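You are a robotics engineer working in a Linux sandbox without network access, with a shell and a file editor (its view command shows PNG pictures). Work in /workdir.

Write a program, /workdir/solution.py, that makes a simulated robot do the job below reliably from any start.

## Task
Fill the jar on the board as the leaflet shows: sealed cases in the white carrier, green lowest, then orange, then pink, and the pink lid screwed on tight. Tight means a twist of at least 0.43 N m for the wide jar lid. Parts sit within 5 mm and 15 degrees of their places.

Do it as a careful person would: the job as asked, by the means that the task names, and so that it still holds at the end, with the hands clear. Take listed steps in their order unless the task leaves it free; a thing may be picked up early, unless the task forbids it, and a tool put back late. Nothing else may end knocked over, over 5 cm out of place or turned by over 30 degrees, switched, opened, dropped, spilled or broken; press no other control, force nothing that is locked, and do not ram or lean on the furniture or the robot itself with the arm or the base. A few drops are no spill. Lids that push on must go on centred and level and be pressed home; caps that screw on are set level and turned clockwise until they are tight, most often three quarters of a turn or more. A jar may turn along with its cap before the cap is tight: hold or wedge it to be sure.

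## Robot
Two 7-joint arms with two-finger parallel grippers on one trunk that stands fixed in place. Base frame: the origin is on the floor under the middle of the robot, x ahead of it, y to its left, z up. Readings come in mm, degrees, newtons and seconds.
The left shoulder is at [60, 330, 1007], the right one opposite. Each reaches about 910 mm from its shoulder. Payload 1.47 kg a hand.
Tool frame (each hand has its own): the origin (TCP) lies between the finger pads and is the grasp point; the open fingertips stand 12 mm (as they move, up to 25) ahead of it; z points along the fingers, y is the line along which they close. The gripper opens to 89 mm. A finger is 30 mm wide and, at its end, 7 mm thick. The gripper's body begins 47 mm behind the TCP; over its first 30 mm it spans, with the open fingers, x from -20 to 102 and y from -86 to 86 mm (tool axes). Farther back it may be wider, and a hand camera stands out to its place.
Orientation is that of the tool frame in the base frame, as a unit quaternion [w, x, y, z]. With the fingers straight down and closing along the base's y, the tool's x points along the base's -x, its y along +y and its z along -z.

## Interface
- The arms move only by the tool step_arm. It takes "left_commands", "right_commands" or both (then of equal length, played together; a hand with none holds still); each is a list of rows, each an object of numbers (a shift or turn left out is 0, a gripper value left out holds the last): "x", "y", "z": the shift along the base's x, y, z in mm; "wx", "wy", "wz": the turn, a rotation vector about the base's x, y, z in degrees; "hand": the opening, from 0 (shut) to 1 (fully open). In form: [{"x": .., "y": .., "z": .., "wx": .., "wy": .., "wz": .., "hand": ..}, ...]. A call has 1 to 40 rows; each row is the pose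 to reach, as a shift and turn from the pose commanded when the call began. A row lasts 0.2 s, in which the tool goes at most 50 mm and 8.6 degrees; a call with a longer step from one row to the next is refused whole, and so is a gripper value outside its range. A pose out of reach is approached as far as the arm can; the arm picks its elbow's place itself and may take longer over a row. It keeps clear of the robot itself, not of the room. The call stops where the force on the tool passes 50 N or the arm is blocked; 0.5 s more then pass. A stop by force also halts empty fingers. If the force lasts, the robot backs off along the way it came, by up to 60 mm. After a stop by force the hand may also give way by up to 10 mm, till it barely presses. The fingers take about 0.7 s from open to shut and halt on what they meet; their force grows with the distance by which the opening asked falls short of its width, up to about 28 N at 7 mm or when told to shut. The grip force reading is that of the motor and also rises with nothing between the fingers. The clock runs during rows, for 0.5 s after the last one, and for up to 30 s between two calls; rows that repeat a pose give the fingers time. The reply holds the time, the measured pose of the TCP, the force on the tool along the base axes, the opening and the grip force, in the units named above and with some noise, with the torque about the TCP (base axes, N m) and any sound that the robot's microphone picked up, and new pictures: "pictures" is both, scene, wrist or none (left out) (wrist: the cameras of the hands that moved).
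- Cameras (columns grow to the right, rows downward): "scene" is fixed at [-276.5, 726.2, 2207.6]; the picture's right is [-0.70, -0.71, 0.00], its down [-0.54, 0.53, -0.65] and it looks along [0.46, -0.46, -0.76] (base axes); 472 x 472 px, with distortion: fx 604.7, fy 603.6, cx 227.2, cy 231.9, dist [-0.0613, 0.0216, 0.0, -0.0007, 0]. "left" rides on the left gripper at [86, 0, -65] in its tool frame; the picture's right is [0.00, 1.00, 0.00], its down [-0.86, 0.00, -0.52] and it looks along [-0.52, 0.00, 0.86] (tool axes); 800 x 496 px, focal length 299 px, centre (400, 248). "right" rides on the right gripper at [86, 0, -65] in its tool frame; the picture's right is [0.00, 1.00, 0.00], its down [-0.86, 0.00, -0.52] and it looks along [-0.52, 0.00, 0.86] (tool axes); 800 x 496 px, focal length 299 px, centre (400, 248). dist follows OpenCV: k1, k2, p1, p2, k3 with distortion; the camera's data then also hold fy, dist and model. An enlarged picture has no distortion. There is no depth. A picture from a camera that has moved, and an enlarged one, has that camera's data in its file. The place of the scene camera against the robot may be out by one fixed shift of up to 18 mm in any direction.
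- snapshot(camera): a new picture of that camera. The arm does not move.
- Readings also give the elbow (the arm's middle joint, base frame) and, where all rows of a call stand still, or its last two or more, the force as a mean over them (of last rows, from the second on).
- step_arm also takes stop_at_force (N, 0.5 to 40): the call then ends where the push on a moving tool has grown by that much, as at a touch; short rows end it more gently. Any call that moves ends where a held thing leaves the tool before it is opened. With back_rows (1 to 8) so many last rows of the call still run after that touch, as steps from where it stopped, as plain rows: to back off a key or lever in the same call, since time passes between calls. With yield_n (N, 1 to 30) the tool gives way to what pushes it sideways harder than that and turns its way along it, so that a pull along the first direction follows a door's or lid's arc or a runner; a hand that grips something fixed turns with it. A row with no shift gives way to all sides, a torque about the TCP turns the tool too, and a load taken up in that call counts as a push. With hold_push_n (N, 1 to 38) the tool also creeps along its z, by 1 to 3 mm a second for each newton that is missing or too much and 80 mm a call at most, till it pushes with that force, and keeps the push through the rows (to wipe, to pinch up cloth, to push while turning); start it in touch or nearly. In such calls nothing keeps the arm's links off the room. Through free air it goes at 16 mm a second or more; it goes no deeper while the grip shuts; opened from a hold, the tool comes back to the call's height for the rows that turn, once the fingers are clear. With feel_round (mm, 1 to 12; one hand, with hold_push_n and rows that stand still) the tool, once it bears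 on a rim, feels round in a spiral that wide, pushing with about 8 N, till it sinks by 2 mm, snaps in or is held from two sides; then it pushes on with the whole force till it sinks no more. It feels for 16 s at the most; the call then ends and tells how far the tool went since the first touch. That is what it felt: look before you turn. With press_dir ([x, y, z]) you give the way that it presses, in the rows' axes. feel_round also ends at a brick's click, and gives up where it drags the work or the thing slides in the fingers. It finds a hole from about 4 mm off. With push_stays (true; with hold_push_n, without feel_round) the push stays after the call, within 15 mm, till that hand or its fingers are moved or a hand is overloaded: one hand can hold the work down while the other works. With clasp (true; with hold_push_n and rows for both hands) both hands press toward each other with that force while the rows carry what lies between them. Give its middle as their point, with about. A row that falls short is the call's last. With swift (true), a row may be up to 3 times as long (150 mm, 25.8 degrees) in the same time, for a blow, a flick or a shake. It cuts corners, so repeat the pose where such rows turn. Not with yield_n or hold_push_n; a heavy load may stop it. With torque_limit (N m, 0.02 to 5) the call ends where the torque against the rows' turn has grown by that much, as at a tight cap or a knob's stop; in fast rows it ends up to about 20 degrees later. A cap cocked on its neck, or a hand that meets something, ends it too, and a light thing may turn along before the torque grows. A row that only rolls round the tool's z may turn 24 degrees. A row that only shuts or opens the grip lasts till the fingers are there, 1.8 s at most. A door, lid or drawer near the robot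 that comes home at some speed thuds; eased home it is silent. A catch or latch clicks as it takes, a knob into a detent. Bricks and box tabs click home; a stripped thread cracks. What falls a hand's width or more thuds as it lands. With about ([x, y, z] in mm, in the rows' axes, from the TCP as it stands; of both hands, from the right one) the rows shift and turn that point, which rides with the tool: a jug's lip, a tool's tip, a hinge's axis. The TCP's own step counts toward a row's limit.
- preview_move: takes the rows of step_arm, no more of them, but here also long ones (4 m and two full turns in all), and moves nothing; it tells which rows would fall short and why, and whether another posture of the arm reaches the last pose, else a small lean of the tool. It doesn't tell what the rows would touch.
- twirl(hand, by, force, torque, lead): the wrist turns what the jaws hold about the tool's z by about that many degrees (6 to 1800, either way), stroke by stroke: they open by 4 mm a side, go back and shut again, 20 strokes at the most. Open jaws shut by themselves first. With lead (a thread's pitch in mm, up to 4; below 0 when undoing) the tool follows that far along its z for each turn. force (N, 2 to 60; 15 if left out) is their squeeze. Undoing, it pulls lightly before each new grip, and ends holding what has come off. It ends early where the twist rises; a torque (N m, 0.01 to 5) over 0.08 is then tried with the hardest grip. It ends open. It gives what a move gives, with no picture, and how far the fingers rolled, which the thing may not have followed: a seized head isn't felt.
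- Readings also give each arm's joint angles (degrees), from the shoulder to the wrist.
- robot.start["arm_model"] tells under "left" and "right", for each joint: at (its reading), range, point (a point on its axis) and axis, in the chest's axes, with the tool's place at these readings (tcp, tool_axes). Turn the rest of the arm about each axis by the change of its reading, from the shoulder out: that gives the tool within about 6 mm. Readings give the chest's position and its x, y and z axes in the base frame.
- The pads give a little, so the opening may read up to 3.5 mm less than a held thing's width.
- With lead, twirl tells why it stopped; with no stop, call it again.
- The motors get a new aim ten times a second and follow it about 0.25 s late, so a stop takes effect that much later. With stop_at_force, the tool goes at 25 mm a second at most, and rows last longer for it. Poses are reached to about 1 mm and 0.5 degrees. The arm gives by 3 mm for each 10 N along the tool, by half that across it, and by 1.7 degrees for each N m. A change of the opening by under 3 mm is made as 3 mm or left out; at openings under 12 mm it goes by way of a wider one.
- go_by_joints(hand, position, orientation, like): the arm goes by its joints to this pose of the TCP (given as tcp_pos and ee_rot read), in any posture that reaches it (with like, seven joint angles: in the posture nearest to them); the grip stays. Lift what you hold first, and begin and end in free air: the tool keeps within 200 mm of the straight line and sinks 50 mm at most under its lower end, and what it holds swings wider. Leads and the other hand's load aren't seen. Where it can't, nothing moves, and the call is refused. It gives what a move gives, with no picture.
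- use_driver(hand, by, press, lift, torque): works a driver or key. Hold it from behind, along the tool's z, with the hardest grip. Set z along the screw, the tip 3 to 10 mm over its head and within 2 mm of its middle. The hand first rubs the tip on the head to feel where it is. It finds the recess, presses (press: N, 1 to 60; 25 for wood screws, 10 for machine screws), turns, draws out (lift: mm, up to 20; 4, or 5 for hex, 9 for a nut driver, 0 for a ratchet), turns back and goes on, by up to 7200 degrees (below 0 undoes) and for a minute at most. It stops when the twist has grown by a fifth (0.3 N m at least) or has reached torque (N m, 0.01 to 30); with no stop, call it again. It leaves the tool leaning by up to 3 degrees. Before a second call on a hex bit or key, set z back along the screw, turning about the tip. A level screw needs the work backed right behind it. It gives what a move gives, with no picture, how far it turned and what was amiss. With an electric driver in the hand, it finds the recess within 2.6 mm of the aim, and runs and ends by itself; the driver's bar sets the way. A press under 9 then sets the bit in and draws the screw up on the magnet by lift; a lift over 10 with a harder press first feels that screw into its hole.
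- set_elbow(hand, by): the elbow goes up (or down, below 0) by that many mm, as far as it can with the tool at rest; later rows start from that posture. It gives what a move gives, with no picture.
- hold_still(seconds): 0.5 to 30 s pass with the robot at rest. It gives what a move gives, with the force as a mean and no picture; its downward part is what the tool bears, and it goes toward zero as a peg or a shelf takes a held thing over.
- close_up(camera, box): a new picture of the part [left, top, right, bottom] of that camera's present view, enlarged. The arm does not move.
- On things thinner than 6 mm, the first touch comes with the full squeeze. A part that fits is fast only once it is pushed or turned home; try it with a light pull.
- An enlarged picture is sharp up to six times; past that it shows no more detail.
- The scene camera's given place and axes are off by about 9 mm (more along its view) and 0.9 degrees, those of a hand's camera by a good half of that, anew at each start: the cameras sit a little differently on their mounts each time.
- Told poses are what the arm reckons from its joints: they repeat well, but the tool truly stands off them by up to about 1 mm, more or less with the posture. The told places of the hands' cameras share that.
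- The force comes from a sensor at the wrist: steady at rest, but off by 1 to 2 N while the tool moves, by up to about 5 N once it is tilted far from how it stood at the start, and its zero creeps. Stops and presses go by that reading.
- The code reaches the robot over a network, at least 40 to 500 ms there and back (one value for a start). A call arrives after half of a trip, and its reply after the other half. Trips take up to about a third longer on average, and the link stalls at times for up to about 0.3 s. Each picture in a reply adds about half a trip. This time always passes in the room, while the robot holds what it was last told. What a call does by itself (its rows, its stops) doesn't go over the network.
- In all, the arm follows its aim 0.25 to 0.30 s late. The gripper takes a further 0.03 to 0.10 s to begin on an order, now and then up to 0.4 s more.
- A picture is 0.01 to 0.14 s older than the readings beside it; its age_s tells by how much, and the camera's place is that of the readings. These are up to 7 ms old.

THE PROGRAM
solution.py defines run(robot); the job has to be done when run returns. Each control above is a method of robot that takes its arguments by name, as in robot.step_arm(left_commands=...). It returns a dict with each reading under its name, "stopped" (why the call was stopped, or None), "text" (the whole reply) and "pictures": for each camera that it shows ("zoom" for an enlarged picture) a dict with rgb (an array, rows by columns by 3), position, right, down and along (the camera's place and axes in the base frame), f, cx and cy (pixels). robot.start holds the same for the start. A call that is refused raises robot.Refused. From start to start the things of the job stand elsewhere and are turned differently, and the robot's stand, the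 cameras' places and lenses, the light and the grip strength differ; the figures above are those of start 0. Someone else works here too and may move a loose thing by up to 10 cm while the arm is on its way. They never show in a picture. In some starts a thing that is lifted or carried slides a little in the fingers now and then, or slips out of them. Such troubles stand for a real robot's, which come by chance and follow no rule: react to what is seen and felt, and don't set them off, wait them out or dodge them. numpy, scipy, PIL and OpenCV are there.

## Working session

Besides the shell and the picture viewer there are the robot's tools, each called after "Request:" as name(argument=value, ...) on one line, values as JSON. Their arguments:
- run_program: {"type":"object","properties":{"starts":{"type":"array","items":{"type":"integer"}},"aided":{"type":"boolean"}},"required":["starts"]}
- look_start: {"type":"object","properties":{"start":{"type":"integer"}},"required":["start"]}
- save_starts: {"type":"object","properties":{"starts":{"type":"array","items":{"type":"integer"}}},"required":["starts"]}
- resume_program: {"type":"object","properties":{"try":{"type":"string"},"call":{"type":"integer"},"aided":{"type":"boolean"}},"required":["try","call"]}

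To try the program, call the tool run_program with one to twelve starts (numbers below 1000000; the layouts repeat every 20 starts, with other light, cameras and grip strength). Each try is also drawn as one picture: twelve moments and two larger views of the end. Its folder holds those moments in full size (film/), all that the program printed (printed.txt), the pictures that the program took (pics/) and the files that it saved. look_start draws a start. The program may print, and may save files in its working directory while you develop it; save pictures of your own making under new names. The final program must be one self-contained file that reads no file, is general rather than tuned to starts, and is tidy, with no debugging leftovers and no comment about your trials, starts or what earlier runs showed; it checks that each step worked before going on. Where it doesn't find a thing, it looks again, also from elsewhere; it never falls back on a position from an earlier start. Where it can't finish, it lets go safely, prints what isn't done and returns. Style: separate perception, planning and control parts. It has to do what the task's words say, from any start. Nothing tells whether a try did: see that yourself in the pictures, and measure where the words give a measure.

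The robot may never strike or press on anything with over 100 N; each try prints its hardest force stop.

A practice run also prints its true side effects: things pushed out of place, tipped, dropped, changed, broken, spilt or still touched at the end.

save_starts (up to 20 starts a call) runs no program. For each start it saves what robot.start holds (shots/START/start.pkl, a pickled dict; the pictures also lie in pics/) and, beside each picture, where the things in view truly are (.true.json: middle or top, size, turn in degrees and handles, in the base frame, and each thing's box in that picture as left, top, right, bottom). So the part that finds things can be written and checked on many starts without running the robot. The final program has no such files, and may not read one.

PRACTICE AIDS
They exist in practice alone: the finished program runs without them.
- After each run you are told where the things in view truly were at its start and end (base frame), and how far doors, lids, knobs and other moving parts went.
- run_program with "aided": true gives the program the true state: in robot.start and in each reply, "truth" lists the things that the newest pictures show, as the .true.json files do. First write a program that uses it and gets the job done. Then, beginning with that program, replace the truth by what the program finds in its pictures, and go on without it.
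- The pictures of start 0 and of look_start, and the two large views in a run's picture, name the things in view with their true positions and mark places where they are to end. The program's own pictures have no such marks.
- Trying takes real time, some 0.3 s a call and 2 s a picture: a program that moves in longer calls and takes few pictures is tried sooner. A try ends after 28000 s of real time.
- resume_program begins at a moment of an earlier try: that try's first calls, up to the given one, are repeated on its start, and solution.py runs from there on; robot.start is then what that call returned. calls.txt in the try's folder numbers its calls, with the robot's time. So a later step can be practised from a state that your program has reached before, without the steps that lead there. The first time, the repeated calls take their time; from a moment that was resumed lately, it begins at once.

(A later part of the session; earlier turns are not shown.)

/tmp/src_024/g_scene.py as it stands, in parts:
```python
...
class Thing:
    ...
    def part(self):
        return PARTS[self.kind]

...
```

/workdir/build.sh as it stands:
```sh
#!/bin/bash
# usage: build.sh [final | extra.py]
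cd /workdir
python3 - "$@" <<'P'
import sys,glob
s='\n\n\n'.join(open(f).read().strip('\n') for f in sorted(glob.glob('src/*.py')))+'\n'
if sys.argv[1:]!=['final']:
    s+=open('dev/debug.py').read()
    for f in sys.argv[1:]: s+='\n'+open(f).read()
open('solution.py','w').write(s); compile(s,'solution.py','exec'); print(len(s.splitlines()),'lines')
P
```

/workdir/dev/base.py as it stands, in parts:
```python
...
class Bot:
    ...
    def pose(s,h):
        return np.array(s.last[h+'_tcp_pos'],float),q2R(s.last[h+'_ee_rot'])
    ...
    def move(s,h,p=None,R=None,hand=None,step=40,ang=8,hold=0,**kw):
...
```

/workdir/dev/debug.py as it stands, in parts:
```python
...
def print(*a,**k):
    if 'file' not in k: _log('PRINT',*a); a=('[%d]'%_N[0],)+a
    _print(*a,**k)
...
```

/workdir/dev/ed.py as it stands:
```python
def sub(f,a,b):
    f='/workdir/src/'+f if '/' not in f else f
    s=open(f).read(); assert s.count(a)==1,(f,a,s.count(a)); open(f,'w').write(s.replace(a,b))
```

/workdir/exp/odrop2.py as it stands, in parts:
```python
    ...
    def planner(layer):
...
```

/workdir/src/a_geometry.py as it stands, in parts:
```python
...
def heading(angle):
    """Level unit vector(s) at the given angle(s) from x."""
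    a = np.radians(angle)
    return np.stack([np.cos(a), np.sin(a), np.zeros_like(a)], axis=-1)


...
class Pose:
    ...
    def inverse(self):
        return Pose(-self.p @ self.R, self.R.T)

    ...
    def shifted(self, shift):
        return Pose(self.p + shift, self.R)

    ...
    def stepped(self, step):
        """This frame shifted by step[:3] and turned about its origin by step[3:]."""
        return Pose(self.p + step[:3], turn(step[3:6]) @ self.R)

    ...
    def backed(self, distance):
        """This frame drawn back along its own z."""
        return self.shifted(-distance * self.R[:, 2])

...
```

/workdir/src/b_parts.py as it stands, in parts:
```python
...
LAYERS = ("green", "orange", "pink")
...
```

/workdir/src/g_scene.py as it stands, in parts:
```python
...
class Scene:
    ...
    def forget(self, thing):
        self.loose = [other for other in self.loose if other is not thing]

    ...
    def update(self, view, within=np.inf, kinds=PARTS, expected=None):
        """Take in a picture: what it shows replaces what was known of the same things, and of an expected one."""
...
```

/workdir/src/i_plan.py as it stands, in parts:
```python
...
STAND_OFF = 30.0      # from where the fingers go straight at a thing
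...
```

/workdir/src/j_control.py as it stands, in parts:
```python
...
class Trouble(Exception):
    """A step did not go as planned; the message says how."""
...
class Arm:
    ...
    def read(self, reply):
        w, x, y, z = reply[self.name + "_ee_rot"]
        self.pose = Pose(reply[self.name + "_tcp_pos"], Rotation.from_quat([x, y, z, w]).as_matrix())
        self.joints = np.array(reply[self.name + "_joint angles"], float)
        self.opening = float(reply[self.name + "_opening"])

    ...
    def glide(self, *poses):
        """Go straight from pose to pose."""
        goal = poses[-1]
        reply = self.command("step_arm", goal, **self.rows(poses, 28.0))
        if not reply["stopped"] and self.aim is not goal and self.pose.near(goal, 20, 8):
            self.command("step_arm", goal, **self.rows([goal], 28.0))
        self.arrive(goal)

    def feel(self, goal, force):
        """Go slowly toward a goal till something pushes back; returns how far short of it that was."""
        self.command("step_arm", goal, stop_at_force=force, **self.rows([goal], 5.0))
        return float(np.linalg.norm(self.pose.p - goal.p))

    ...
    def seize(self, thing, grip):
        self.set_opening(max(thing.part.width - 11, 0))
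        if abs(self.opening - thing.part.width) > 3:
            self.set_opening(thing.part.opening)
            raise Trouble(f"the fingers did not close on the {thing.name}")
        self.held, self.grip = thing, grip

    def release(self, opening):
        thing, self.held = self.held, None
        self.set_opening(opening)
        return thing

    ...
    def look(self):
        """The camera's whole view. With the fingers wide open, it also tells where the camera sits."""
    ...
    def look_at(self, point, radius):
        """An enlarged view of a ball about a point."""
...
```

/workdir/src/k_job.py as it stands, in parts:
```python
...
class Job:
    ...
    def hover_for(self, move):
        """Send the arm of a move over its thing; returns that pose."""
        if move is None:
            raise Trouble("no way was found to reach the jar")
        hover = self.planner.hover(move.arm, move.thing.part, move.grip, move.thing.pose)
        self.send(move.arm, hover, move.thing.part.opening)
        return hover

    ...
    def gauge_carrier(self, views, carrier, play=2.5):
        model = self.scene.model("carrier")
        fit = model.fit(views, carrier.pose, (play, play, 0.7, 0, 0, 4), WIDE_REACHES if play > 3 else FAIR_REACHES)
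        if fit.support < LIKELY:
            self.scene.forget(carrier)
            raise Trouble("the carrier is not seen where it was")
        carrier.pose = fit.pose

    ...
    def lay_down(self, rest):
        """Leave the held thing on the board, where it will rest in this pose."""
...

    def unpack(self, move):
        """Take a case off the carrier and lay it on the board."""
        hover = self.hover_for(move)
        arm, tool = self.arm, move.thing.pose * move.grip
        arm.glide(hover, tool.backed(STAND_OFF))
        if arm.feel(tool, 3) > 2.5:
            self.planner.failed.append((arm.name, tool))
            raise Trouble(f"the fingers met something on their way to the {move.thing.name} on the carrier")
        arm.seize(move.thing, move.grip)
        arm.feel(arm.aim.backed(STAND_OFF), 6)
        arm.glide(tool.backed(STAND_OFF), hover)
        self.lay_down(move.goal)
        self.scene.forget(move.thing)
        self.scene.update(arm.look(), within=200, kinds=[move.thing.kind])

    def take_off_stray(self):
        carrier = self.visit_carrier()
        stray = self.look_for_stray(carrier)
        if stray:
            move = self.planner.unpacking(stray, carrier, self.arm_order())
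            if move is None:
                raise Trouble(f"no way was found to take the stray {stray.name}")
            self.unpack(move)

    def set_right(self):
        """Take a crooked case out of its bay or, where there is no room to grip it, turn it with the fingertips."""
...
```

```bash
cd /workdir; cat > /tmp/e2.py <<'E'
exec(open('/workdir/dev/ed.py').read())
sub('k_job.py','''    def unpack(self, move):
        """Take a case off the carrier and lay it on the board."""
        hover = self.hover_for(move)
        arm, tool = self.arm, move.thing.pose * move.grip
        arm.glide(hover, tool.backed(STAND_OFF))
        if arm.feel(tool, 3) > 2.5:
            self.planner.failed.append((arm.name, tool))
            raise Trouble(f"the fingers met something on their way to the {move.thing.name} on the carrier")
        arm.seize(move.thing, move.grip)
        arm.feel(arm.aim.backed(STAND_OFF), 6)
        arm.glide(tool.backed(STAND_OFF), hover)
        self.lay_down(move.goal)
        self.scene.forget(move.thing)
        self.scene.update(arm.look(), within=200, kinds=[move.thing.kind])
''','''    def unpack(self, move, carrier):
        """Take a case off the carrier and lay it on the board."""
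        case, on_carrier = move.thing, carrier.pose.inverse() * move.thing.pose
        hover = self.hover_for(move)
        arm = self.arm
        self.gauge_carrier([arm.look_at(carrier.middle, 75)], carrier)
        case.pose = carrier.pose * on_carrier
        tool = case.pose * move.grip
        arm.glide(hover, tool.backed(2 * STAND_OFF))
        if arm.feel(tool, 3) > 2.5:
            self.planner.failed.append((arm.name, tool))
            raise Trouble(f"the fingers met something on their way to the {case.name} on the carrier")
        arm.seize(case, move.grip)
        if arm.feel(tool.backed(2 * STAND_OFF), 6) > 2.5:
            arm.feel(tool, 3)
            arm.release(case.part.opening)
            self.planner.failed.append((arm.name, tool))
            raise Trouble(f"the {case.name} is stuck on the carrier")
        arm.glide(hover)
        self.lay_down(move.goal)
        self.scene.forget(case)
        self.scene.update(arm.look(), within=200, kinds=[case.kind])
''')
sub('k_job.py','''            self.unpack(move)

    def set_right''','''            self.unpack(move, carrier)

    def set_right''')
sub('k_job.py','''                self.unpack(move)
            elif''','''                self.unpack(move, carrier)
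            elif''')
E
python3 /tmp/e2.py
cat > exp/stress.py <<'E'
# full job with injected drops over the jar
_bring=Job.bring; _INJ={}
def _bring2(self,goal):
    hover=_bring(self,goal); arm=self.arm; scene=self.scene
    if 'rng' not in _INJ:
        st=arm.robot.start; _INJ['rng']=rng=np.random.default_rng(int(abs(st['left_tcp_pos'][0])*10)+int(st['pictures']['scene']['rgb'].sum())+1)
        _INJ['at']=[int(rng.choice([0,1,2,2,3,4,5,5,6,7,8]))]
    rng=_INJ['rng']
    if arm.held.kind in LAYERS and scene.carrier and np.linalg.norm((goal.p-scene.board.p)[:2])<40 and len(scene.packed) in _INJ['at']:
        _INJ['at'].remove(len(scene.packed))
        off=heading(rng.uniform(0,360))*48*np.sqrt(rng.uniform(0.02,1))
        to=hover.shifted(scene.board.p*[1,1,0]+off-goal.p*[1,1,0]).stepped(np.r_[0,0,0,0,0,rng.uniform(-40,40)])
        try: arm.glide(to)
        except Blocked as t: print(t)
        lost=arm.release(39.2)
        raise Trouble(f'INJECTED drop {len(scene.packed)} {lost.name} {off}')
    return hover
Job.bring=_bring2
E
./build.sh exp/stress.py
```

```text
2273 lines
```

Request:
run_program(starts=[620,621,622,623,624,625,626,627,628,629,630,631], aided=true)

```text
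start 620: the program ran to its end; ended at 1037 s after 518 calls; force stops 0; side effects: none; picture: runs/027_start620/film.png
truly, at the start (base frame, mm): case carrier middle [484.0, -2.0, 805.0], turned -87.0 degrees; sealed case middle [603.0, 265.0, 770.0], turned -7.0 degrees; sealed case middle [663.0, 281.0, 770.0], turned 120.0 degrees; sealed case middle [518.0, -104.0, 770.0], turned 33.0 degrees; sealed case middle [705.0, 121.0, 770.0], turned -103.0 degrees; sealed case middle [637.0, 127.0, 770.0], turned -7.0 degrees; sealed case middle [449.0, -244.0, 770.0], turned 116.0 degrees; sealed case middle [575.0, 147.0, 770.0], turned -35.0 degrees; sealed case middle [443.0, -156.0, 770.0], turned -166.0 degrees; sealed case middle [460.0, 271.0, 770.0], turned 12.0 degrees; wide jar lid middle [627.0, -230.0, 782.0], turned 69.0 degrees; jar board middle [577.0, 10.0, 759.0], turned -90.0 degrees
truly, at the end (base frame, mm): case carrier middle [638.0, 9.0, 809.0], turned 60.0 degrees; sealed case middle [611.0, 13.0, 778.0], turned -95.0 degrees; sealed case middle [652.0, -14.0, 778.0], turned 18.0 degrees; sealed case middle [652.0, 33.0, 778.0], turned 158.0 degrees; sealed case middle [611.0, 13.0, 796.0], turned -95.0 degrees; sealed case middle [654.0, -10.0, 796.0], turned 30.0 degrees; sealed case middle [652.0, 32.0, 796.0], turned 142.0 degrees; sealed case middle [654.0, 31.0, 813.0], turned 147.0 degrees; sealed case middle [613.0, -15.0, 786.0], turned -5.0 degrees; sealed case middle [460.0, 271.0, 770.0], turned 12.0 degrees; wide jar lid middle [627.0, -230.0, 782.0], turned 69.0 degrees
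truly, parts that move: case lid turns from 0 (shut) to 170 (open) degrees: -0 at the start, -0 to -0 on the way, -0 at the end; case lid turns from 0 (shut) to 170 (open) degrees: -0 at the start, -0 to -0 on the way, -0 at the end; case lid turns from 0 (shut) to 170 (open) degrees: -0 at the start, -0 to -0 on the way, -0 at the end; case lid turns from 0 (shut) to 170 (open) degrees: -0 at the start, -0 to -0 on the way, -0 at the end
[195] Trouble: INJECTED drop 7 pink case [ 31.2 -27.6   0. ].
[231] Trouble: no way was found to take the stray pink case.
[243] Trouble: no way was found to take the stray pink case.
[255] Trouble: no way was found to take the stray pink case.
[267] Trouble: no way was found to take the stray pink case.
[279] Trouble: no way was found to take the stray pink case.
[291] Trouble: no way was found to take the stray pink case.
[303] Trouble: no way was found to take the stray pink case.
[315] Trouble: no way was found to take the stray pink case.
[327] Trouble: no way was found to take the stray pink case.
[339] Trouble: no way was found to take the stray pink case.
[351] Trouble: no way was found to take the stray pink case.
[363] Trouble: no way was found to take the stray pink case.
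[375] Trouble: no way was found to take the stray pink case.
[387] Trouble: no way was found to take the stray pink case.
[396] Trouble: the fingers met something on their way to the orange case on the carrier.
[433] Trouble: no orange case was found.
[461] Trouble: no orange case was found.
[489] Trouble: no orange case was found.
[517] Trouble: no orange case was found.
[518] Not done: 1 orange case(s) not packed; 3 pink case(s) not packed; the lid is not screwed on tight.
calls 518 robot s 1036.9 real s 2564

start 621: the program ran to its end; ended at 744 s after 412 calls; force stops 0; side effects: none; picture: runs/027_start621/film.png
truly, at the start (base frame, mm): case carrier middle [455.0, -40.0, 805.0], turned -60.0 degrees; sealed case middle [536.0, 83.0, 770.0], turned -18.0 degrees; sealed case middle [678.0, 139.0, 764.0], turned 89.0 degrees; sealed case middle [484.0, -239.0, 770.0], turned -163.0 degrees; sealed case middle [603.0, 219.0, 770.0], turned -123.0 degrees; sealed case middle [445.0, 198.0, 770.0], turned -145.0 degrees; sealed case middle [384.0, -243.0, 767.0], turned -71.0 degrees; sealed case middle [509.0, 191.0, 770.0], turned 110.0 degrees; sealed case middle [472.0, -169.0, 770.0], turned -30.0 degrees; sealed case middle [650.0, 57.0, 770.0], turned 81.0 degrees; wide jar lid middle [585.0, -225.0, 782.0], turned -90.0 degrees; wide jar middle [587.0, -40.0, 810.0], turned -90.0 degrees; jar board middle [527.0, -40.0, 759.0], turned -90.0 degrees; jar lid middle [755.0, -98.0, 859.0], turned -160.0 degrees; knobbed jar middle [755.0, -98.0, 800.0], turned -160.0 degrees
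truly, at the end (base frame, mm): case carrier middle [590.0, -41.0, 809.0], turned -57.0 degrees; sealed case middle [563.0, -43.0, 778.0], turned -86.0 degrees; sealed case middle [607.0, -66.0, 778.0], turned 27.0 degrees; sealed case middle [605.0, -20.0, 778.0], turned 155.0 degrees; sealed case middle [603.0, -18.0, 796.0], turned 157.0 degrees; sealed case middle [604.0, -65.0, 796.0], turned 37.0 degrees; sealed case middle [564.0, -46.0, 796.0], turned -86.0 degrees; sealed case middle [605.0, -63.0, 813.0], turned 33.0 degrees; sealed case middle [563.0, -45.0, 813.0], turned -84.0 degrees; wide jar lid middle [587.0, -40.0, 867.0], turned -23.0 degrees
truly, parts that move: case lid turns from 0 (shut) to 170 (open) degrees: -0 at the start, -0 to -0 on the way, -0 at the end; case lid turns from 0 (shut) to 170 (open) degrees: -0 at the start, -0 to -0 on the way, -0 at the end; case lid turns from 0 (shut) to 170 (open) degrees: -0 at the start, -0 to -0 on the way, -0 at the end; case lid turns from 0 (shut) to 170 (open) degrees: -0 at the start, -0 to -0 on the way, -0 at the end
[127] Trouble: INJECTED drop 4 orange case [22.3 10.7  0. ].
[213] Trouble: the carrier has shifted in the fingers.
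[255] Trouble: no way was found to take the orange case.
[319] Trouble: the orange case is not seen in its bay.
[412] Done: the jar is filled and its lid is tight.
calls 412 robot s 744.4 real s 1859

start 622: the program ran to its end; ended at 1473 s after 773 calls; force stops 0; side effects: none; picture: runs/027_start622/film.png
truly, at the start (base frame, mm): case carrier middle [305.0, -40.0, 805.0], turned -60.0 degrees; sealed case middle [483.0, 63.0, 770.0], turned -178.0 degrees; sealed case middle [413.0, 238.0, 770.0], turned 17.0 degrees; sealed case middle [302.0, -174.0, 770.0], turned -80.0 degrees; sealed case middle [305.0, 120.0, 770.0], turned 88.0 degrees; sealed case middle [404.0, -151.0, 770.0], turned -37.0 degrees; sealed case middle [250.0, -270.0, 770.0], turned 55.0 degrees; sealed case middle [521.0, 141.0, 767.0], turned -69.0 degrees; sealed case middle [390.0, 74.0, 770.0], turned -93.0 degrees; sealed case middle [244.0, 232.0, 770.0], turned -176.0 degrees; wide jar lid middle [407.0, -303.0, 782.0], turned -87.0 degrees; wide jar middle [437.0, -40.0, 810.0], turned -90.0 degrees; jar board middle [377.0, -40.0, 759.0], turned -90.0 degrees; jar lid middle [605.0, -98.0, 859.0], turned -160.0 degrees; case lid middle [553.0, 292.0, 769.0], turned to -0.0 degrees (shut 0.0, open 170.0); knobbed jar middle [605.0, -98.0, 800.0], turned -160.0 degrees
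truly, at the end (base frame, mm): case carrier middle [436.0, -42.0, 809.0], turned 60.0 degrees; sealed case middle [451.0, -20.0, 778.0], turned 149.0 degrees; sealed case middle [451.0, -66.0, 778.0], turned 28.0 degrees; sealed case middle [410.0, -41.0, 778.0], turned -90.0 degrees; sealed case middle [450.0, -19.0, 796.0], turned 153.0 degrees; sealed case middle [452.0, -64.0, 796.0], turned 29.0 degrees; sealed case middle [411.0, -41.0, 796.0], turned -93.0 degrees; sealed case middle [409.0, -42.0, 813.0], turned -89.0 degrees; sealed case middle [451.0, -20.0, 813.0], turned 150.0 degrees; sealed case middle [450.0, -66.0, 813.0], turned 30.0 degrees; wide jar lid middle [437.0, -41.0, 867.0], turned 14.0 degrees
truly, parts that move: case lid turns from 0 (shut) to 170 (open) degrees: -0 at the start, -0 to -0 on the way, -0 at the end; case lid turns from 0 (shut) to 170 (open) degrees: -0 at the start, -0 to -0 on the way, -0 at the end; case lid turns from 0 (shut) to 170 (open) degrees: -0 at the start, -0 to -0 on the way, -0 at the end; case lid turns from 0 (shut) to 170 (open) degrees: -0 at the start, -0 to -0 on the way, -0 at the end
[93] Trouble: INJECTED drop 3 orange case [31.6 14.5  0. ].
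[153] Trouble: the orange case is not seen in its bay.
[237] Trouble: no way was found to take the orange case.
[255] Trouble: no way was found to take the orange case.
[273] Trouble: no way was found to take the orange case.
[291] Trouble: no way was found to take the orange case.
[309] Trouble: no way was found to take the orange case.
[327] Trouble: no way was found to take the orange case.
[345] Trouble: no way was found to take the orange case.
[363] Trouble: no way was found to take the orange case.
[381] Trouble: no way was found to take the orange case.
[399] Trouble: no way was found to take the orange case.
[417] Trouble: no way was found to take the orange case.
[435] Trouble: no way was found to take the orange case.
[453] Trouble: no way was found to take the orange case.
[471] Trouble: no way was found to take the orange case.
[489] Trouble: no way was found to take the orange case.
[507] Trouble: no way was found to take the orange case.
[525] Trouble: no way was found to take the orange case.
[543] Trouble: no way was found to take the orange case.
[561] Trouble: no way was found to take the orange case.
[579] Trouble: no way was found to take the orange case.
[597] Trouble: no way was found to take the orange case.
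[773] Done: the jar is filled and its lid is tight.
calls 773 robot s 1473.3 real s 3724

start 623: the program ran to its end; ended at 1597 s after 788 calls; force stops 0; side effects: none; picture: runs/027_start623/film.png
truly, at the start (base frame, mm): case carrier middle [312.0, 87.0, 805.0], turned 89.0 degrees; sealed case middle [501.0, 232.0, 770.0], turned 52.0 degrees; sealed case middle [425.0, 241.0, 770.0], turned -141.0 degrees; sealed case middle [276.0, -55.0, 765.0], turned -79.0 degrees; sealed case middle [413.0, 172.0, 770.0], turned 108.0 degrees; sealed case middle [384.0, -14.0, 770.0], turned -46.0 degrees; sealed case middle [421.0, -88.0, 770.0], turned -178.0 degrees; sealed case middle [478.0, 353.0, 765.0], turned 109.0 degrees; sealed case middle [487.0, -94.0, 770.0], turned 163.0 degrees; sealed case middle [284.0, 194.0, 767.0], turned 125.0 degrees; wide jar lid middle [455.0, -231.0, 780.0], turned 97.0 degrees; jar leaflet middle [670.0, -275.0, 883.0], turned -90.0 degrees; wide jar middle [487.0, 60.0, 810.0], turned -90.0 degrees; jar lid middle [655.0, 2.0, 859.0], turned -160.0 degrees; jar board middle [427.0, 60.0, 759.0], turned -90.0 degrees; knobbed jar middle [655.0, 2.0, 800.0], turned -160.0 degrees
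truly, at the end (base frame, mm): case carrier middle [487.0, 60.0, 809.0], turned 60.0 degrees; sealed case middle [503.0, 83.0, 778.0], turned 158.0 degrees; sealed case middle [459.0, 61.0, 778.0], turned -95.0 degrees; sealed case middle [502.0, 36.0, 778.0], turned 38.0 degrees; sealed case middle [503.0, 83.0, 796.0], turned 152.0 degrees; sealed case middle [500.0, 36.0, 796.0], turned 30.0 degrees; sealed case middle [478.0, 94.0, 786.0], turned -109.0 degrees; sealed case middle [478.0, 353.0, 765.0], turned 109.0 degrees; sealed case middle [487.0, -94.0, 770.0], turned 163.0 degrees; sealed case middle [284.0, 194.0, 767.0], turned 125.0 degrees; wide jar lid middle [455.0, -231.0, 780.0], turned 97.0 degrees
truly, parts that move: case lid turns from 0 (shut) to 170 (open) degrees: -0 at the start, -0 to -0 on the way, -0 at the end; case lid turns from 0 (shut) to 170 (open) degrees: -0 at the start, -0 to -0 on the way, -0 at the end; case lid turns from 0 (shut) to 170 (open) degrees: -0 at the start, -0 to -0 on the way, -0 at the end; case lid turns from 0 (shut) to 170 (open) degrees: -0 at the start, -0 to -0 on the way, -0 at the end
[77] Trouble: INJECTED drop 2 green case [32.2 31.3  0. ].
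[163] Trouble: the orange case is not seen in its bay.
[207] Trouble: the fingers did not close on the orange case.
[239] Trouble: the carrier is not seen where it was.
[272] Trouble: no way was found to take the green case.
[377] Trouble: the green case is not seen in the same place twice.
[404] Trouble: the green case is not seen in the same place twice.
[431] Trouble: the green case is not seen in the same place twice.
[458] Trouble: the green case is not seen in the same place twice.
[577] Trouble: no orange case was found.
[613] Trouble: no way was found to take the stray orange case.
[625] Trouble: no way was found to take the stray orange case.
[637] Trouble: no way was found to take the stray orange case.
[649] Trouble: no way was found to take the stray orange case.
[661] Trouble: no way was found to take the stray orange case.
[673] Trouble: no way was found to take the stray orange case.
[685] Trouble: no way was found to take the stray orange case.
[731] Trouble: no orange case was found.
[759] Trouble: no orange case was found.
[787] Trouble: no orange case was found.
[788] Not done: 1 orange case(s) not packed; 3 pink case(s) not packed; the lid is not screwed on tight.
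calls 788 robot s 1596.7 real s 3885

start 624: the program ran to its end; ended at 582 s after 262 calls; force stops 0; side effects: none; picture: runs/027_start624/film.png
truly, at the start (base frame, mm): case carrier middle [355.0, 10.0, 805.0], turned -60.0 degrees; sealed case middle [509.0, 283.0, 770.0], turned -47.0 degrees; sealed case middle [334.0, 245.0, 770.0], turned -110.0 degrees; sealed case middle [283.0, -188.0, 766.0], turned -34.0 degrees; sealed case middle [444.0, 238.0, 770.0], turned -63.0 degrees; sealed case middle [448.0, 155.0, 770.0], turned -158.0 degrees; sealed case middle [305.0, -265.0, 770.0], turned 141.0 degrees; sealed case middle [506.0, 182.0, 770.0], turned -96.0 degrees; sealed case middle [377.0, -243.0, 770.0], turned -113.0 degrees; sealed case middle [309.0, 188.0, 770.0], turned 94.0 degrees; wide jar lid middle [485.0, -175.0, 782.0], turned -90.0 degrees; wide jar middle [487.0, 10.0, 810.0], turned -90.0 degrees; jar board middle [427.0, 10.0, 759.0], turned -90.0 degrees; jar lid middle [655.0, -48.0, 859.0], turned -160.0 degrees; knobbed jar middle [655.0, -48.0, 800.0], turned -160.0 degrees; jar leaflet middle [670.0, -325.0, 883.0], turned -90.0 degrees
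truly, at the end (base frame, mm): case carrier middle [487.0, 9.0, 809.0], turned -180.0 degrees; sealed case middle [326.0, 90.0, 778.0], turned 173.0 degrees; sealed case middle [502.0, -17.0, 778.0], turned 29.0 degrees; sealed case middle [461.0, 10.0, 778.0], turned -90.0 degrees; sealed case middle [444.0, 238.0, 770.0], turned -63.0 degrees; sealed case middle [448.0, 155.0, 770.0], turned -158.0 degrees; sealed case middle [305.0, -265.0, 770.0], turned 141.0 degrees; sealed case middle [506.0, 182.0, 770.0], turned -96.0 degrees; sealed case middle [377.0, -243.0, 770.0], turned -113.0 degrees; sealed case middle [309.0, 188.0, 770.0], turned 94.0 degrees; wide jar lid middle [485.0, -175.0, 782.0], turned -90.0 degrees
truly, parts that move: case lid turns from 0 (shut) to 170 (open) degrees: -0 at the start, -0 to -0 on the way, -0 at the end; case lid turns from 0 (shut) to 170 (open) degrees: -0 at the start, -0 to -0 on the way, -0 at the end; case lid turns from 0 (shut) to 170 (open) degrees: -0 at the start, -0 to -0 on the way, -0 at the end; case lid turns from 0 (shut) to 170 (open) degrees: -0 at the start, -0 to -0 on the way, -0 at the end
[60] Trouble: INJECTED drop 1 green case [29.1 25.8  0. ].
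[177] Trouble: no green case was found.
[205] Trouble: no green case was found.
[233] Trouble: no green case was found.
[261] Trouble: no green case was found.
[262] Not done: 1 green case(s) not packed; 3 orange case(s) not packed; 3 pink case(s) not packed; the lid is not screwed on tight.
calls 262 robot s 581.4 real s 1221

start 625: the program ran to its end; ended at 732 s after 404 calls; force stops 0; side effects: none; picture: runs/027_start625/film.png
truly, at the start (base frame, mm): case carrier middle [305.0, 60.0, 805.0], turned -60.0 degrees; sealed case middle [496.0, 310.0, 770.0], turned 92.0 degrees; sealed case middle [476.0, 174.0, 770.0], turned -82.0 degrees; sealed case middle [478.0, -43.0, 770.0], turned -89.0 degrees; sealed case middle [284.0, 215.0, 770.0], turned -141.0 degrees; sealed case middle [414.0, 215.0, 770.0], turned -5.0 degrees; sealed case middle [282.0, -201.0, 770.0], turned 58.0 degrees; sealed case middle [378.0, 339.0, 770.0], turned 78.0 degrees; sealed case middle [318.0, -100.0, 770.0], turned 66.0 degrees; sealed case middle [343.0, 192.0, 770.0], turned 0.0 degrees; wide jar lid middle [419.0, -226.0, 781.0], turned -116.0 degrees; wide jar middle [437.0, 60.0, 810.0], turned -90.0 degrees; jar lid middle [605.0, 2.0, 859.0], turned -160.0 degrees; jar board middle [377.0, 60.0, 759.0], turned -90.0 degrees; jar leaflet middle [620.0, -275.0, 883.0], turned -90.0 degrees; knobbed jar middle [605.0, 2.0, 800.0], turned -160.0 degrees
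truly, at the end (base frame, mm): case carrier middle [438.0, 61.0, 809.0], turned -59.0 degrees; sealed case middle [413.0, 64.0, 778.0], turned -90.0 degrees; sealed case middle [451.0, 37.0, 778.0], turned 27.0 degrees; sealed case middle [451.0, 85.0, 778.0], turned 151.0 degrees; sealed case middle [412.0, 61.0, 796.0], turned -89.0 degrees; sealed case middle [453.0, 85.0, 796.0], turned 155.0 degrees; sealed case middle [453.0, 37.0, 796.0], turned 28.0 degrees; sealed case middle [413.0, 60.0, 813.0], turned -89.0 degrees; sealed case middle [454.0, 83.0, 813.0], turned 150.0 degrees; sealed case middle [453.0, 38.0, 813.0], turned 31.0 degrees; wide jar lid middle [437.0, 60.0, 867.0], turned 16.0 degrees
truly, parts that move: case lid turns from 0 (shut) to 170 (open) degrees: -0 at the start, -0 to -0 on the way, -0 at the end; case lid turns from 0 (shut) to 170 (open) degrees: -0 at the start, -0 to -0 on the way, -0 at the end; case lid turns from 0 (shut) to 170 (open) degrees: -0 at the start, -0 to -0 on the way, -0 at the end; case lid turns from 0 (shut) to 170 (open) degrees: -0 at the start, -0 to -0 on the way, -0 at the end
[131] Trouble: the orange case is not seen in its bay.
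[267] Trouble: INJECTED drop 8 pink case [-41.3  19.6   0. ].
[404] Done: the jar is filled and its lid is tight.
calls 404 robot s 732.5 real s 1808

start 626: the program ran to its end; ended at 970 s after 415 calls; force stops 1, the hardest at 54 N; side effects: none; picture: runs/027_start626/film.png
truly, at the start (base frame, mm): case carrier middle [355.0, 10.0, 805.0], turned -60.0 degrees; sealed case middle [499.0, 302.0, 765.0], turned -90.0 degrees; sealed case middle [523.0, 110.0, 770.0], turned 36.0 degrees; sealed case middle [304.0, -170.0, 770.0], turned 15.0 degrees; sealed case middle [295.0, -115.0, 770.0], turned -175.0 degrees; sealed case middle [315.0, 192.0, 770.0], turned 104.0 degrees; sealed case middle [361.0, -266.0, 770.0], turned -4.0 degrees; sealed case middle [551.0, 261.0, 770.0], turned 1.0 degrees; sealed case middle [352.0, -100.0, 770.0], turned -98.0 degrees; sealed case middle [466.0, 109.0, 770.0], turned 176.0 degrees; wide jar lid middle [476.0, -195.0, 782.0], turned 82.0 degrees; jar leaflet middle [670.0, -325.0, 883.0], turned -90.0 degrees; wide jar middle [487.0, 10.0, 810.0], turned -90.0 degrees; jar board middle [427.0, 10.0, 759.0], turned -90.0 degrees; jar lid middle [655.0, -48.0, 859.0], turned -160.0 degrees; knobbed jar middle [655.0, -48.0, 800.0], turned -160.0 degrees
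truly, at the end (base frame, mm): case carrier middle [357.0, -30.0, 809.0], turned 75.0 degrees; sealed case middle [369.0, -2.0, 778.0], turned -166.0 degrees; sealed case middle [377.0, -49.0, 778.0], turned 46.0 degrees; sealed case middle [334.0, -42.0, 778.0], turned -75.0 degrees; sealed case middle [295.0, -115.0, 770.0], turned -175.0 degrees; sealed case middle [332.0, -5.0, 778.0], turned 111.0 degrees; sealed case middle [361.0, -266.0, 770.0], turned -4.0 degrees; sealed case middle [551.0, 261.0, 770.0], turned 1.0 degrees; sealed case middle [355.0, -107.0, 770.0], turned -97.0 degrees; sealed case middle [466.0, 109.0, 770.0], turned 176.0 degrees; wide jar lid middle [476.0, -195.0, 782.0], turned 82.0 degrees
truly, parts that move: case lid turns from 0 (shut) to 170 (open) degrees: -0 at the start, -0 to -0 on the way, -0 at the end; case lid turns from 0 (shut) to 170 (open) degrees: -0 at the start, -0 to -0 on the way, -0 at the end; case lid turns from 0 (shut) to 170 (open) degrees: -0 at the start, -0 to -0 on the way, -0 at the end; case lid turns from 0 (shut) to 170 (open) degrees: -0 at the start, -0 to -0 on the way, -0 at the end
[86] Trouble: the green case is no longer where it was seen.
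[127] Trouble: the green case is not seen in its bay.
[143] Trouble: INJECTED drop 3 orange case [-9.7 41.   0. ].
[184] Trouble: the right arm was stopped short of its goal.
[204] Trouble: the fingers met something on their way to the orange case on the carrier.
[222] Trouble: the left arm was stopped short of its goal.
[223] Trouble: the left arm was stopped short of its goal.
[241] Trouble: the left arm was stopped short of its goal.
[242] Trouble: the left arm was stopped short of its goal.
[248] Trouble: the carrier is not seen where it was.
[267] Trouble: no carrier was found.
[304] Trouble: the fingers met something on their way to the green case on the carrier.
[310] Trouble: the carrier is not seen where it was.
[328] Trouble: no carrier was found.
[348] Trouble: no carrier was found.
[377] Trouble: the right arm was stopped short of its goal.
[389] Trouble: the fingers met something on their way to the green case on the carrier.
[395] Trouble: the carrier is not seen where it was.
[414] Trouble: no carrier was found.
[415] Not done: the carrier is not in the jar; 1 green case(s) not packed; 3 orange case(s) not packed; 3 pink case(s) not packed; a green case does not sit in its place; the lid is not screwed on tight.
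calls 415 robot s 969.5 real s 2336

start 627: the program ran to its end; ended at 1267 s after 495 calls; force stops 0; side effects: none; picture: runs/027_start627/film.png
truly, at the start (base frame, mm): case carrier middle [344.0, 89.0, 805.0], turned 83.0 degrees; sealed case middle [576.0, 218.0, 765.0], turned -165.0 degrees; sealed case middle [295.0, 248.0, 770.0], turned -175.0 degrees; sealed case middle [280.0, -133.0, 765.0], turned 176.0 degrees; sealed case middle [283.0, 187.0, 766.0], turned -118.0 degrees; sealed case middle [423.0, 207.0, 770.0], turned 65.0 degrees; sealed case middle [353.0, -206.0, 770.0], turned 9.0 degrees; sealed case middle [433.0, 337.0, 770.0], turned 27.0 degrees; sealed case middle [352.0, -50.0, 770.0], turned -98.0 degrees; sealed case middle [352.0, 295.0, 770.0], turned -113.0 degrees; wide jar lid middle [446.0, -174.0, 782.0], turned -1.0 degrees; jar lid middle [655.0, 2.0, 859.0], turned -160.0 degrees; wide jar middle [487.0, 60.0, 810.0], turned -90.0 degrees; jar leaflet middle [670.0, -275.0, 883.0], turned -90.0 degrees; jar board middle [427.0, 60.0, 759.0], turned -90.0 degrees; knobbed jar middle [655.0, 2.0, 800.0], turned -160.0 degrees
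truly, at the end (base frame, mm): case carrier middle [488.0, 59.0, 809.0], turned 60.0 degrees; sealed case middle [503.0, 83.0, 778.0], turned 154.0 degrees; sealed case middle [461.0, 57.0, 778.0], turned -91.0 degrees; sealed case middle [501.0, 35.0, 778.0], turned 31.0 degrees; sealed case middle [503.0, 80.0, 796.0], turned 152.0 degrees; sealed case middle [460.0, 58.0, 796.0], turned -91.0 degrees; sealed case middle [501.0, 34.0, 796.0], turned 30.0 degrees; sealed case middle [465.0, 84.0, 786.0], turned -1.0 degrees; sealed case middle [461.0, 58.0, 813.0], turned -90.0 degrees; sealed case middle [501.0, 34.0, 813.0], turned 30.0 degrees; wide jar lid middle [446.0, -174.0, 782.0], turned -1.0 degrees
truly, parts that move: case lid turns from 0 (shut) to 170 (open) degrees: -0 at the start, -0 to -0 on the way, -0 at the end; case lid turns from 0 (shut) to 170 (open) degrees: -0 at the start, -0 to -0 on the way, -0 at the end; case lid turns from 0 (shut) to 170 (open) degrees: -0 at the start, -0 to -0 on the way, -0 at the end; case lid turns from 0 (shut) to 170 (open) degrees: -0 at the start, -0 to -0 on the way, -0 at the end
[133] Trouble: the orange case is not seen in its bay.
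[184] Trouble: INJECTED drop 8 pink case [ 6.6 18.9  0. ].
[219] Trouble: no way was found to take the stray pink case.
[231] Trouble: no way was found to take the stray pink case.
[243] Trouble: no way was found to take the stray pink case.
[255] Trouble: no way was found to take the stray pink case.
[267] Trouble: no way was found to take the stray pink case.
[279] Trouble: no way was found to take the stray pink case.
[291] Trouble: no way was found to take the stray pink case.
[303] Trouble: no way was found to take the stray pink case.
[315] Trouble: no way was found to take the stray pink case.
[327] Trouble: no way was found to take the stray pink case.
[339] Trouble: no way was found to take the stray pink case.
[351] Trouble: no way was found to take the stray pink case.
[363] Trouble: no way was found to take the stray pink case.
[375] Trouble: no way was found to take the stray pink case.
[410] Trouble: no pink case was found.
[438] Trouble: no pink case was found.
[466] Trouble: no pink case was found.
[494] Trouble: no pink case was found.
[495] Not done: 1 pink case(s) not packed; the lid is not screwed on tight.
calls 495 robot s 1266.5 real s 2951

start 628: the program ran to its end; ended at 1433 s after 600 calls; force stops 0; side effects: none; picture: runs/027_start628/film.png
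truly, at the start (base frame, mm): case carrier middle [266.0, -9.0, 805.0], turned -5.0 degrees; sealed case middle [229.0, 153.0, 765.0], turned 177.0 degrees; sealed case middle [355.0, 163.0, 770.0], turned 99.0 degrees; sealed case middle [268.0, -136.0, 770.0], turned 77.0 degrees; sealed case middle [330.0, 259.0, 770.0], turned 129.0 degrees; sealed case middle [430.0, 173.0, 770.0], turned -156.0 degrees; sealed case middle [302.0, -230.0, 770.0], turned -93.0 degrees; sealed case middle [457.0, 266.0, 770.0], turned -38.0 degrees; sealed case middle [247.0, -254.0, 770.0], turned 120.0 degrees; sealed case middle [524.0, 201.0, 766.0], turned -42.0 degrees; wide jar lid middle [420.0, -203.0, 782.0], turned -19.0 degrees; wide jar middle [437.0, 10.0, 810.0], turned -90.0 degrees; jar board middle [377.0, 10.0, 759.0], turned -90.0 degrees; jar leaflet middle [620.0, -325.0, 883.0], turned -90.0 degrees; jar lid middle [605.0, -48.0, 859.0], turned -160.0 degrees; case lid middle [553.0, 342.0, 769.0], turned to -0.0 degrees (shut 0.0, open 170.0)
truly, at the end (base frame, mm): case carrier middle [440.0, 10.0, 813.0], turned 60.0 degrees; sealed case middle [473.0, 3.0, 783.0], turned -15.0 degrees; sealed case middle [439.0, -19.0, 780.0], turned 19.0 degrees; sealed case middle [453.0, 38.0, 783.0], turned 125.0 degrees; sealed case middle [330.0, 259.0, 770.0], turned 129.0 degrees; sealed case middle [430.0, 173.0, 770.0], turned -156.0 degrees; sealed case middle [302.0, -230.0, 770.0], turned -93.0 degrees; sealed case middle [457.0, 266.0, 770.0], turned -38.0 degrees; sealed case middle [247.0, -254.0, 770.0], turned 120.0 degrees; sealed case middle [524.0, 201.0, 766.0], turned -42.0 degrees; wide jar lid middle [420.0, -203.0, 782.0], turned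 -19.0 degrees
truly, parts that move: case lid turns from 0 (shut) to 170 (open) degrees: -0 at the start, -0 to -0 on the way, -0 at the end; case lid turns from 0 (shut) to 170 (open) degrees: -0 at the start, -0 to -0 on the way, -0 at the end; case lid turns from 0 (shut) to 170 (open) degrees: -0 at the start, -0 to -0 on the way, -0 at the end; case lid turns from 0 (shut) to 170 (open) degrees: -0 at the start, -0 to -0 on the way, -0 at the end
[76] Trouble: INJECTED drop 2 green case [ -1.2 -16.4   0. ].
[124] Trouble: the carrier did not go down into the jar.
[134] Trouble: the jar is not seen where it was.
[161] Trouble: the carrier did not go down into the jar.
[183] Trouble: the carrier did not go down into the jar.
[205] Trouble: the carrier did not go down into the jar.
[248] Trouble: no green case was found.
[259] Trouble: the carrier is not seen where it was.
[269] Trouble: the carrier is not seen where it was.
[279] Trouble: the carrier is not seen where it was.
[289] Trouble: the carrier is not seen where it was.
[299] Trouble: the carrier is not seen where it was.
[309] Trouble: the carrier is not seen where it was.
[319] Trouble: the carrier is not seen where it was.
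[329] Trouble: the carrier is not seen where it was.
[339] Trouble: the carrier is not seen where it was.
[349] Trouble: the carrier is not seen where it was.
[359] Trouble: the carrier is not seen where it was.
[369] Trouble: the carrier is not seen where it was.
[379] Trouble: the carrier is not seen where it was.
[389] Trouble: the carrier is not seen where it was.
[399] Trouble: the carrier is not seen where it was.
[409] Trouble: the carrier is not seen where it was.
[419] Trouble: the carrier is not seen where it was.
[429] Trouble: the carrier is not seen where it was.
[439] Trouble: the carrier is not seen where it was.
[449] Trouble: the carrier is not seen where it was.
[459] Trouble: the carrier is not seen where it was.
[469] Trouble: the carrier is not seen where it was.
[479] Trouble: the carrier is not seen where it was.
[489] Trouble: the carrier is not seen where it was.
[499] Trouble: the carrier is not seen where it was.
[509] Trouble: the carrier is not seen where it was.
[519] Trouble: the carrier is not seen where it was.
[529] Trouble: the carrier is not seen where it was.
[539] Trouble: the carrier is not seen where it was.
[549] Trouble: the carrier is not seen where it was.
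[559] Trouble: the carrier is not seen where it was.
[569] Trouble: the carrier is not seen where it was.
[579] Trouble: the carrier is not seen where it was.
[589] Trouble: the carrier is not seen where it was.
[599] Trouble: the carrier is not seen where it was.
[600] Not done: 2 green case(s) not packed; 3 orange case(s) not packed; 3 pink case(s) not packed; the lid is not screwed on tight.
calls 600 robot s 1432.9 real s 3321

start 629: the program ran to its end; ended at 5405 s after 2830 calls; force stops 0; side effects: none; picture: runs/027_start629/film.png
truly, at the start (base frame, mm): case carrier middle [305.0, -40.0, 805.0], turned -60.0 degrees; sealed case middle [366.0, 157.0, 770.0], turned 3.0 degrees; sealed case middle [459.0, 130.0, 770.0], turned -163.0 degrees; sealed case middle [312.0, -183.0, 770.0], turned -91.0 degrees; sealed case middle [524.0, 69.0, 766.0], turned 118.0 degrees; sealed case middle [386.0, 68.0, 770.0], turned 165.0 degrees; sealed case middle [232.0, -268.0, 766.0], turned -18.0 degrees; sealed case middle [490.0, 194.0, 770.0], turned -10.0 degrees; sealed case middle [324.0, -311.0, 770.0], turned 17.0 degrees; sealed case middle [230.0, 209.0, 766.0], turned 46.0 degrees; wide jar lid middle [435.0, -225.0, 782.0], turned -90.0 degrees; wide jar middle [437.0, -40.0, 810.0], turned -90.0 degrees; jar board middle [377.0, -40.0, 759.0], turned -90.0 degrees; jar lid middle [605.0, -98.0, 859.0], turned -160.0 degrees; jar leaflet middle [620.0, -375.0, 883.0], turned -90.0 degrees; knobbed jar middle [605.0, -98.0, 800.0], turned -160.0 degrees
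truly, at the end (base frame, mm): case carrier middle [438.0, -40.0, 809.0], turned -180.0 degrees; sealed case middle [276.0, -118.0, 778.0], turned 91.0 degrees; sealed case middle [452.0, -63.0, 778.0], turned 38.0 degrees; sealed case middle [449.0, -15.0, 778.0], turned 145.0 degrees; sealed case middle [524.0, 69.0, 766.0], turned 117.0 degrees; sealed case middle [386.0, 68.0, 770.0], turned 165.0 degrees; sealed case middle [232.0, -268.0, 766.0], turned -18.0 degrees; sealed case middle [490.0, 194.0, 770.0], turned -10.0 degrees; sealed case middle [324.0, -311.0, 770.0], turned 17.0 degrees; sealed case middle [230.0, 209.0, 766.0], turned 46.0 degrees; wide jar lid middle [435.0, -225.0, 782.0], turned -90.0 degrees
truly, parts that move: case lid turns from 0 (shut) to 170 (open) degrees: -0 at the start, -0 to -0 on the way, -0 at the end; case lid turns from 0 (shut) to 170 (open) degrees: -0 at the start, -0 to -0 on the way, -0 at the end; case lid turns from 0 (shut) to 170 (open) degrees: -0 at the start, -0 to -0 on the way, -0 at the end; case lid turns from 0 (shut) to 170 (open) degrees: -0 at the start, -0 to -0 on the way, -0 at the end
he same place twice.
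[618] Trouble: the green case is not seen in the same place twice.
[685] Trouble: the green case is not seen in the same place twice.
[752] Trouble: the green case is not seen in the same place twice.
[819] Trouble: the green case is not seen in the same place twice.
[886] Trouble: the green case is not seen in the same place twice.
[953] Trouble: the green case is not seen in the same place twice.
[1020] Trouble: the green case is not seen in the same place twice.
[1087] Trouble: the green case is not seen in the same place twice.
[1154] Trouble: the green case is not seen in the same place twice.
[1221] Trouble: the green case is not seen in the same place twice.
[1288] Trouble: the green case is not seen in the same place twice.
[1355] Trouble: the green case is not seen in the same place twice.
[1422] Trouble: the green case is not seen in the same place twice.
[1489] Trouble: the green case is not seen in the same place twice.
[1556] Trouble: the green case is not seen in the same place twice.
[1623] Trouble: the green case is not seen in the same place twice.
[1690] Trouble: the green case is not seen in the same place twice.
[1757] Trouble: the green case is not seen in the same place twice.
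[1824] Trouble: the green case is not seen in the same place twice.
[1891] Trouble: the green case is not seen in the same place twice.
[1958] Trouble: the green case is not seen in the same place twice.
[2025] Trouble: the green case is not seen in the same place twice.
[2092] Trouble: the green case is not seen in the same place twice.
[2159] Trouble: the green case is not seen in the same place twice.
[2226] Trouble: the green case is not seen in the same place twice.
[2293] Trouble: the green case is not seen in the same place twice.
[2360] Trouble: the green case is not seen in the same place twice.
[2427] Trouble: the green case is not seen in the same place twice.
[2494] Trouble: the green case is not seen in the same place twice.
[2561] Trouble: the green case is not seen in the same place twice.
[2628] Trouble: the green case is not seen in the same place twice.
[2695] Trouble: the green case is not seen in the same place twice.
[2762] Trouble: the green case is not seen in the same place twice.
[2829] Trouble: the green case is not seen in the same place twice.
[2830] Not done: 1 green case(s) not packed; 3 orange case(s) not packed; 3 pink case(s) not packed; the lid is not screwed on tight.
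calls 2830 robot s 5405.1 real s 12214

start 630: the program ran to its end; ended at 545 s after 258 calls; force stops 0; side effects: none; picture: runs/027_start630/film.png
truly, at the start (base frame, mm): case carrier middle [344.0, -36.0, 805.0], turned -21.0 degrees; sealed case middle [419.0, 217.0, 770.0], turned -68.0 degrees; sealed case middle [403.0, 150.0, 770.0], turned -146.0 degrees; sealed case middle [310.0, -210.0, 770.0], turned -168.0 degrees; sealed case middle [299.0, 163.0, 770.0], turned 118.0 degrees; sealed case middle [549.0, 197.0, 770.0], turned 90.0 degrees; sealed case middle [319.0, -282.0, 765.0], turned -90.0 degrees; sealed case middle [500.0, 263.0, 770.0], turned -142.0 degrees; sealed case middle [284.0, -147.0, 767.0], turned -44.0 degrees; sealed case middle [556.0, 120.0, 770.0], turned -17.0 degrees; wide jar lid middle [459.0, -233.0, 782.0], turned -170.0 degrees; wide jar middle [487.0, 10.0, 810.0], turned -90.0 degrees; jar leaflet middle [670.0, -325.0, 883.0], turned -90.0 degrees; jar lid middle [655.0, -48.0, 859.0], turned -160.0 degrees; jar board middle [427.0, 10.0, 759.0], turned -90.0 degrees; knobbed jar middle [655.0, -48.0, 800.0], turned -160.0 degrees
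truly, at the end (base frame, mm): case carrier middle [487.0, 9.0, 809.0], turned -60.0 degrees; sealed case middle [460.0, 8.0, 778.0], turned -89.0 degrees; sealed case middle [345.0, 110.0, 778.0], turned 90.0 degrees; sealed case middle [500.0, -15.0, 778.0], turned 28.0 degrees; sealed case middle [299.0, 163.0, 770.0], turned 118.0 degrees; sealed case middle [549.0, 197.0, 770.0], turned 90.0 degrees; sealed case middle [319.0, -282.0, 765.0], turned -90.0 degrees; sealed case middle [500.0, 263.0, 770.0], turned -142.0 degrees; sealed case middle [284.0, -147.0, 767.0], turned -44.0 degrees; sealed case middle [556.0, 120.0, 770.0], turned -17.0 degrees; wide jar lid middle [459.0, -233.0, 782.0], turned -170.0 degrees
truly, parts that move: case lid turns from 0 (shut) to 170 (open) degrees: -0 at the start, -0 to -0 on the way, -0 at the end; case lid turns from 0 (shut) to 170 (open) degrees: -0 at the start, -0 to -0 on the way, -0 at the end; case lid turns from 0 (shut) to 170 (open) degrees: -0 at the start, -0 to -0 on the way, -0 at the end; case lid turns from 0 (shut) to 170 (open) degrees: -0 at the start, -0 to -0 on the way, -0 at the end
[42] Trouble: INJECTED drop 0 green case [-39.4  20.1   0. ].
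[173] Trouble: no green case was found.
[201] Trouble: no green case was found.
[229] Trouble: no green case was found.
[257] Trouble: no green case was found.
[258] Not done: 1 green case(s) not packed; 3 orange case(s) not packed; 3 pink case(s) not packed; the lid is not screwed on tight.
calls 258 robot s 545.1 real s 1177

start 631: the program ran to its end; ended at 1327 s after 627 calls; force stops 0; side effects: none; picture: runs/027_start631/film.png
truly, at the start (base frame, mm): case carrier middle [556.0, -18.0, 805.0], turned 176.0 degrees; sealed case middle [704.0, 228.0, 770.0], turned 156.0 degrees; sealed case middle [609.0, 230.0, 770.0], turned -113.0 degrees; sealed case middle [512.0, -241.0, 770.0], turned -80.0 degrees; sealed case middle [591.0, 80.0, 770.0], turned 96.0 degrees; sealed case middle [648.0, 102.0, 770.0], turned -104.0 degrees; sealed case middle [493.0, -159.0, 770.0], turned -164.0 degrees; sealed case middle [482.0, 111.0, 766.0], turned 90.0 degrees; sealed case middle [737.0, 66.0, 770.0], turned -82.0 degrees; sealed case middle [713.0, 145.0, 770.0], turned -165.0 degrees; wide jar lid middle [676.0, -208.0, 782.0], turned -63.0 degrees; jar board middle [627.0, -40.0, 759.0], turned -90.0 degrees; wide jar middle [687.0, -40.0, 810.0], turned -90.0 degrees
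truly, at the end (base frame, mm): case carrier middle [686.0, -39.0, 809.0], turned 59.0 degrees; sealed case middle [658.0, -36.0, 778.0], turned -98.0 degrees; sealed case middle [699.0, -63.0, 778.0], turned 28.0 degrees; sealed case middle [701.0, -19.0, 778.0], turned 148.0 degrees; sealed case middle [656.0, -39.0, 796.0], turned -101.0 degrees; sealed case middle [700.0, -17.0, 796.0], turned 143.0 degrees; sealed case middle [690.0, -66.0, 796.0], turned 22.0 degrees; sealed case middle [726.0, -44.0, 786.0], turned 88.0 degrees; sealed case middle [700.0, -62.0, 813.0], turned 29.0 degrees; sealed case middle [658.0, -39.0, 813.0], turned -91.0 degrees; wide jar lid middle [676.0, -208.0, 782.0], turned -63.0 degrees
truly, parts that move: case lid turns from 0 (shut) to 170 (open) degrees: -0 at the start, -0 to -0 on the way, -0 at the end; case lid turns from 0 (shut) to 170 (open) degrees: -0 at the start, -0 to -0 on the way, -0 at the end; case lid turns from 0 (shut) to 170 (open) degrees: -0 at the start, -0 to -0 on the way, -0 at the end; case lid turns from 0 (shut) to 170 (open) degrees: -0 at the start, -0 to -0 on the way, -0 at the end
[36] Trouble: the green case is no longer where it was seen.
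[160] Trouble: the orange case is not seen in its bay.
[199] Trouble: the orange case is not seen in its bay.
[209] Trouble: the right arm was stopped short of its goal.
[248] Trouble: INJECTED drop 6 pink case [ -0.5 -47.1   0. ].
[267] Trouble: the right arm was stopped short of its goal.
[268] Trouble: the right arm was stopped short of its goal.
[287] Trouble: no way was found to take the stray pink case.
[299] Trouble: no way was found to take the stray pink case.
[311] Trouble: no way was found to take the stray pink case.
[323] Trouble: no way was found to take the stray pink case.
[335] Trouble: no way was found to take the stray pink case.
[347] Trouble: no way was found to take the stray pink case.
[359] Trouble: no way was found to take the stray pink case.
[371] Trouble: no way was found to take the stray pink case.
[383] Trouble: no way was found to take the stray pink case.
[395] Trouble: no way was found to take the stray pink case.
[407] Trouble: no way was found to take the stray pink case.
[419] Trouble: no way was found to take the stray pink case.
[431] Trouble: no way was found to take the stray pink case.
[443] Trouble: no way was found to take the stray pink case.
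[452] Trouble: the fingers met something on their way to the orange case on the carrier.
[542] Trouble: no pink case was found.
[570] Trouble: no pink case was found.
[598] Trouble: no pink case was found.
[626] Trouble: no pink case was found.
[627] Not done: 1 pink case(s) not packed; the lid is not screwed on tight.
calls 627 robot s 1327.1 real s 3317
```

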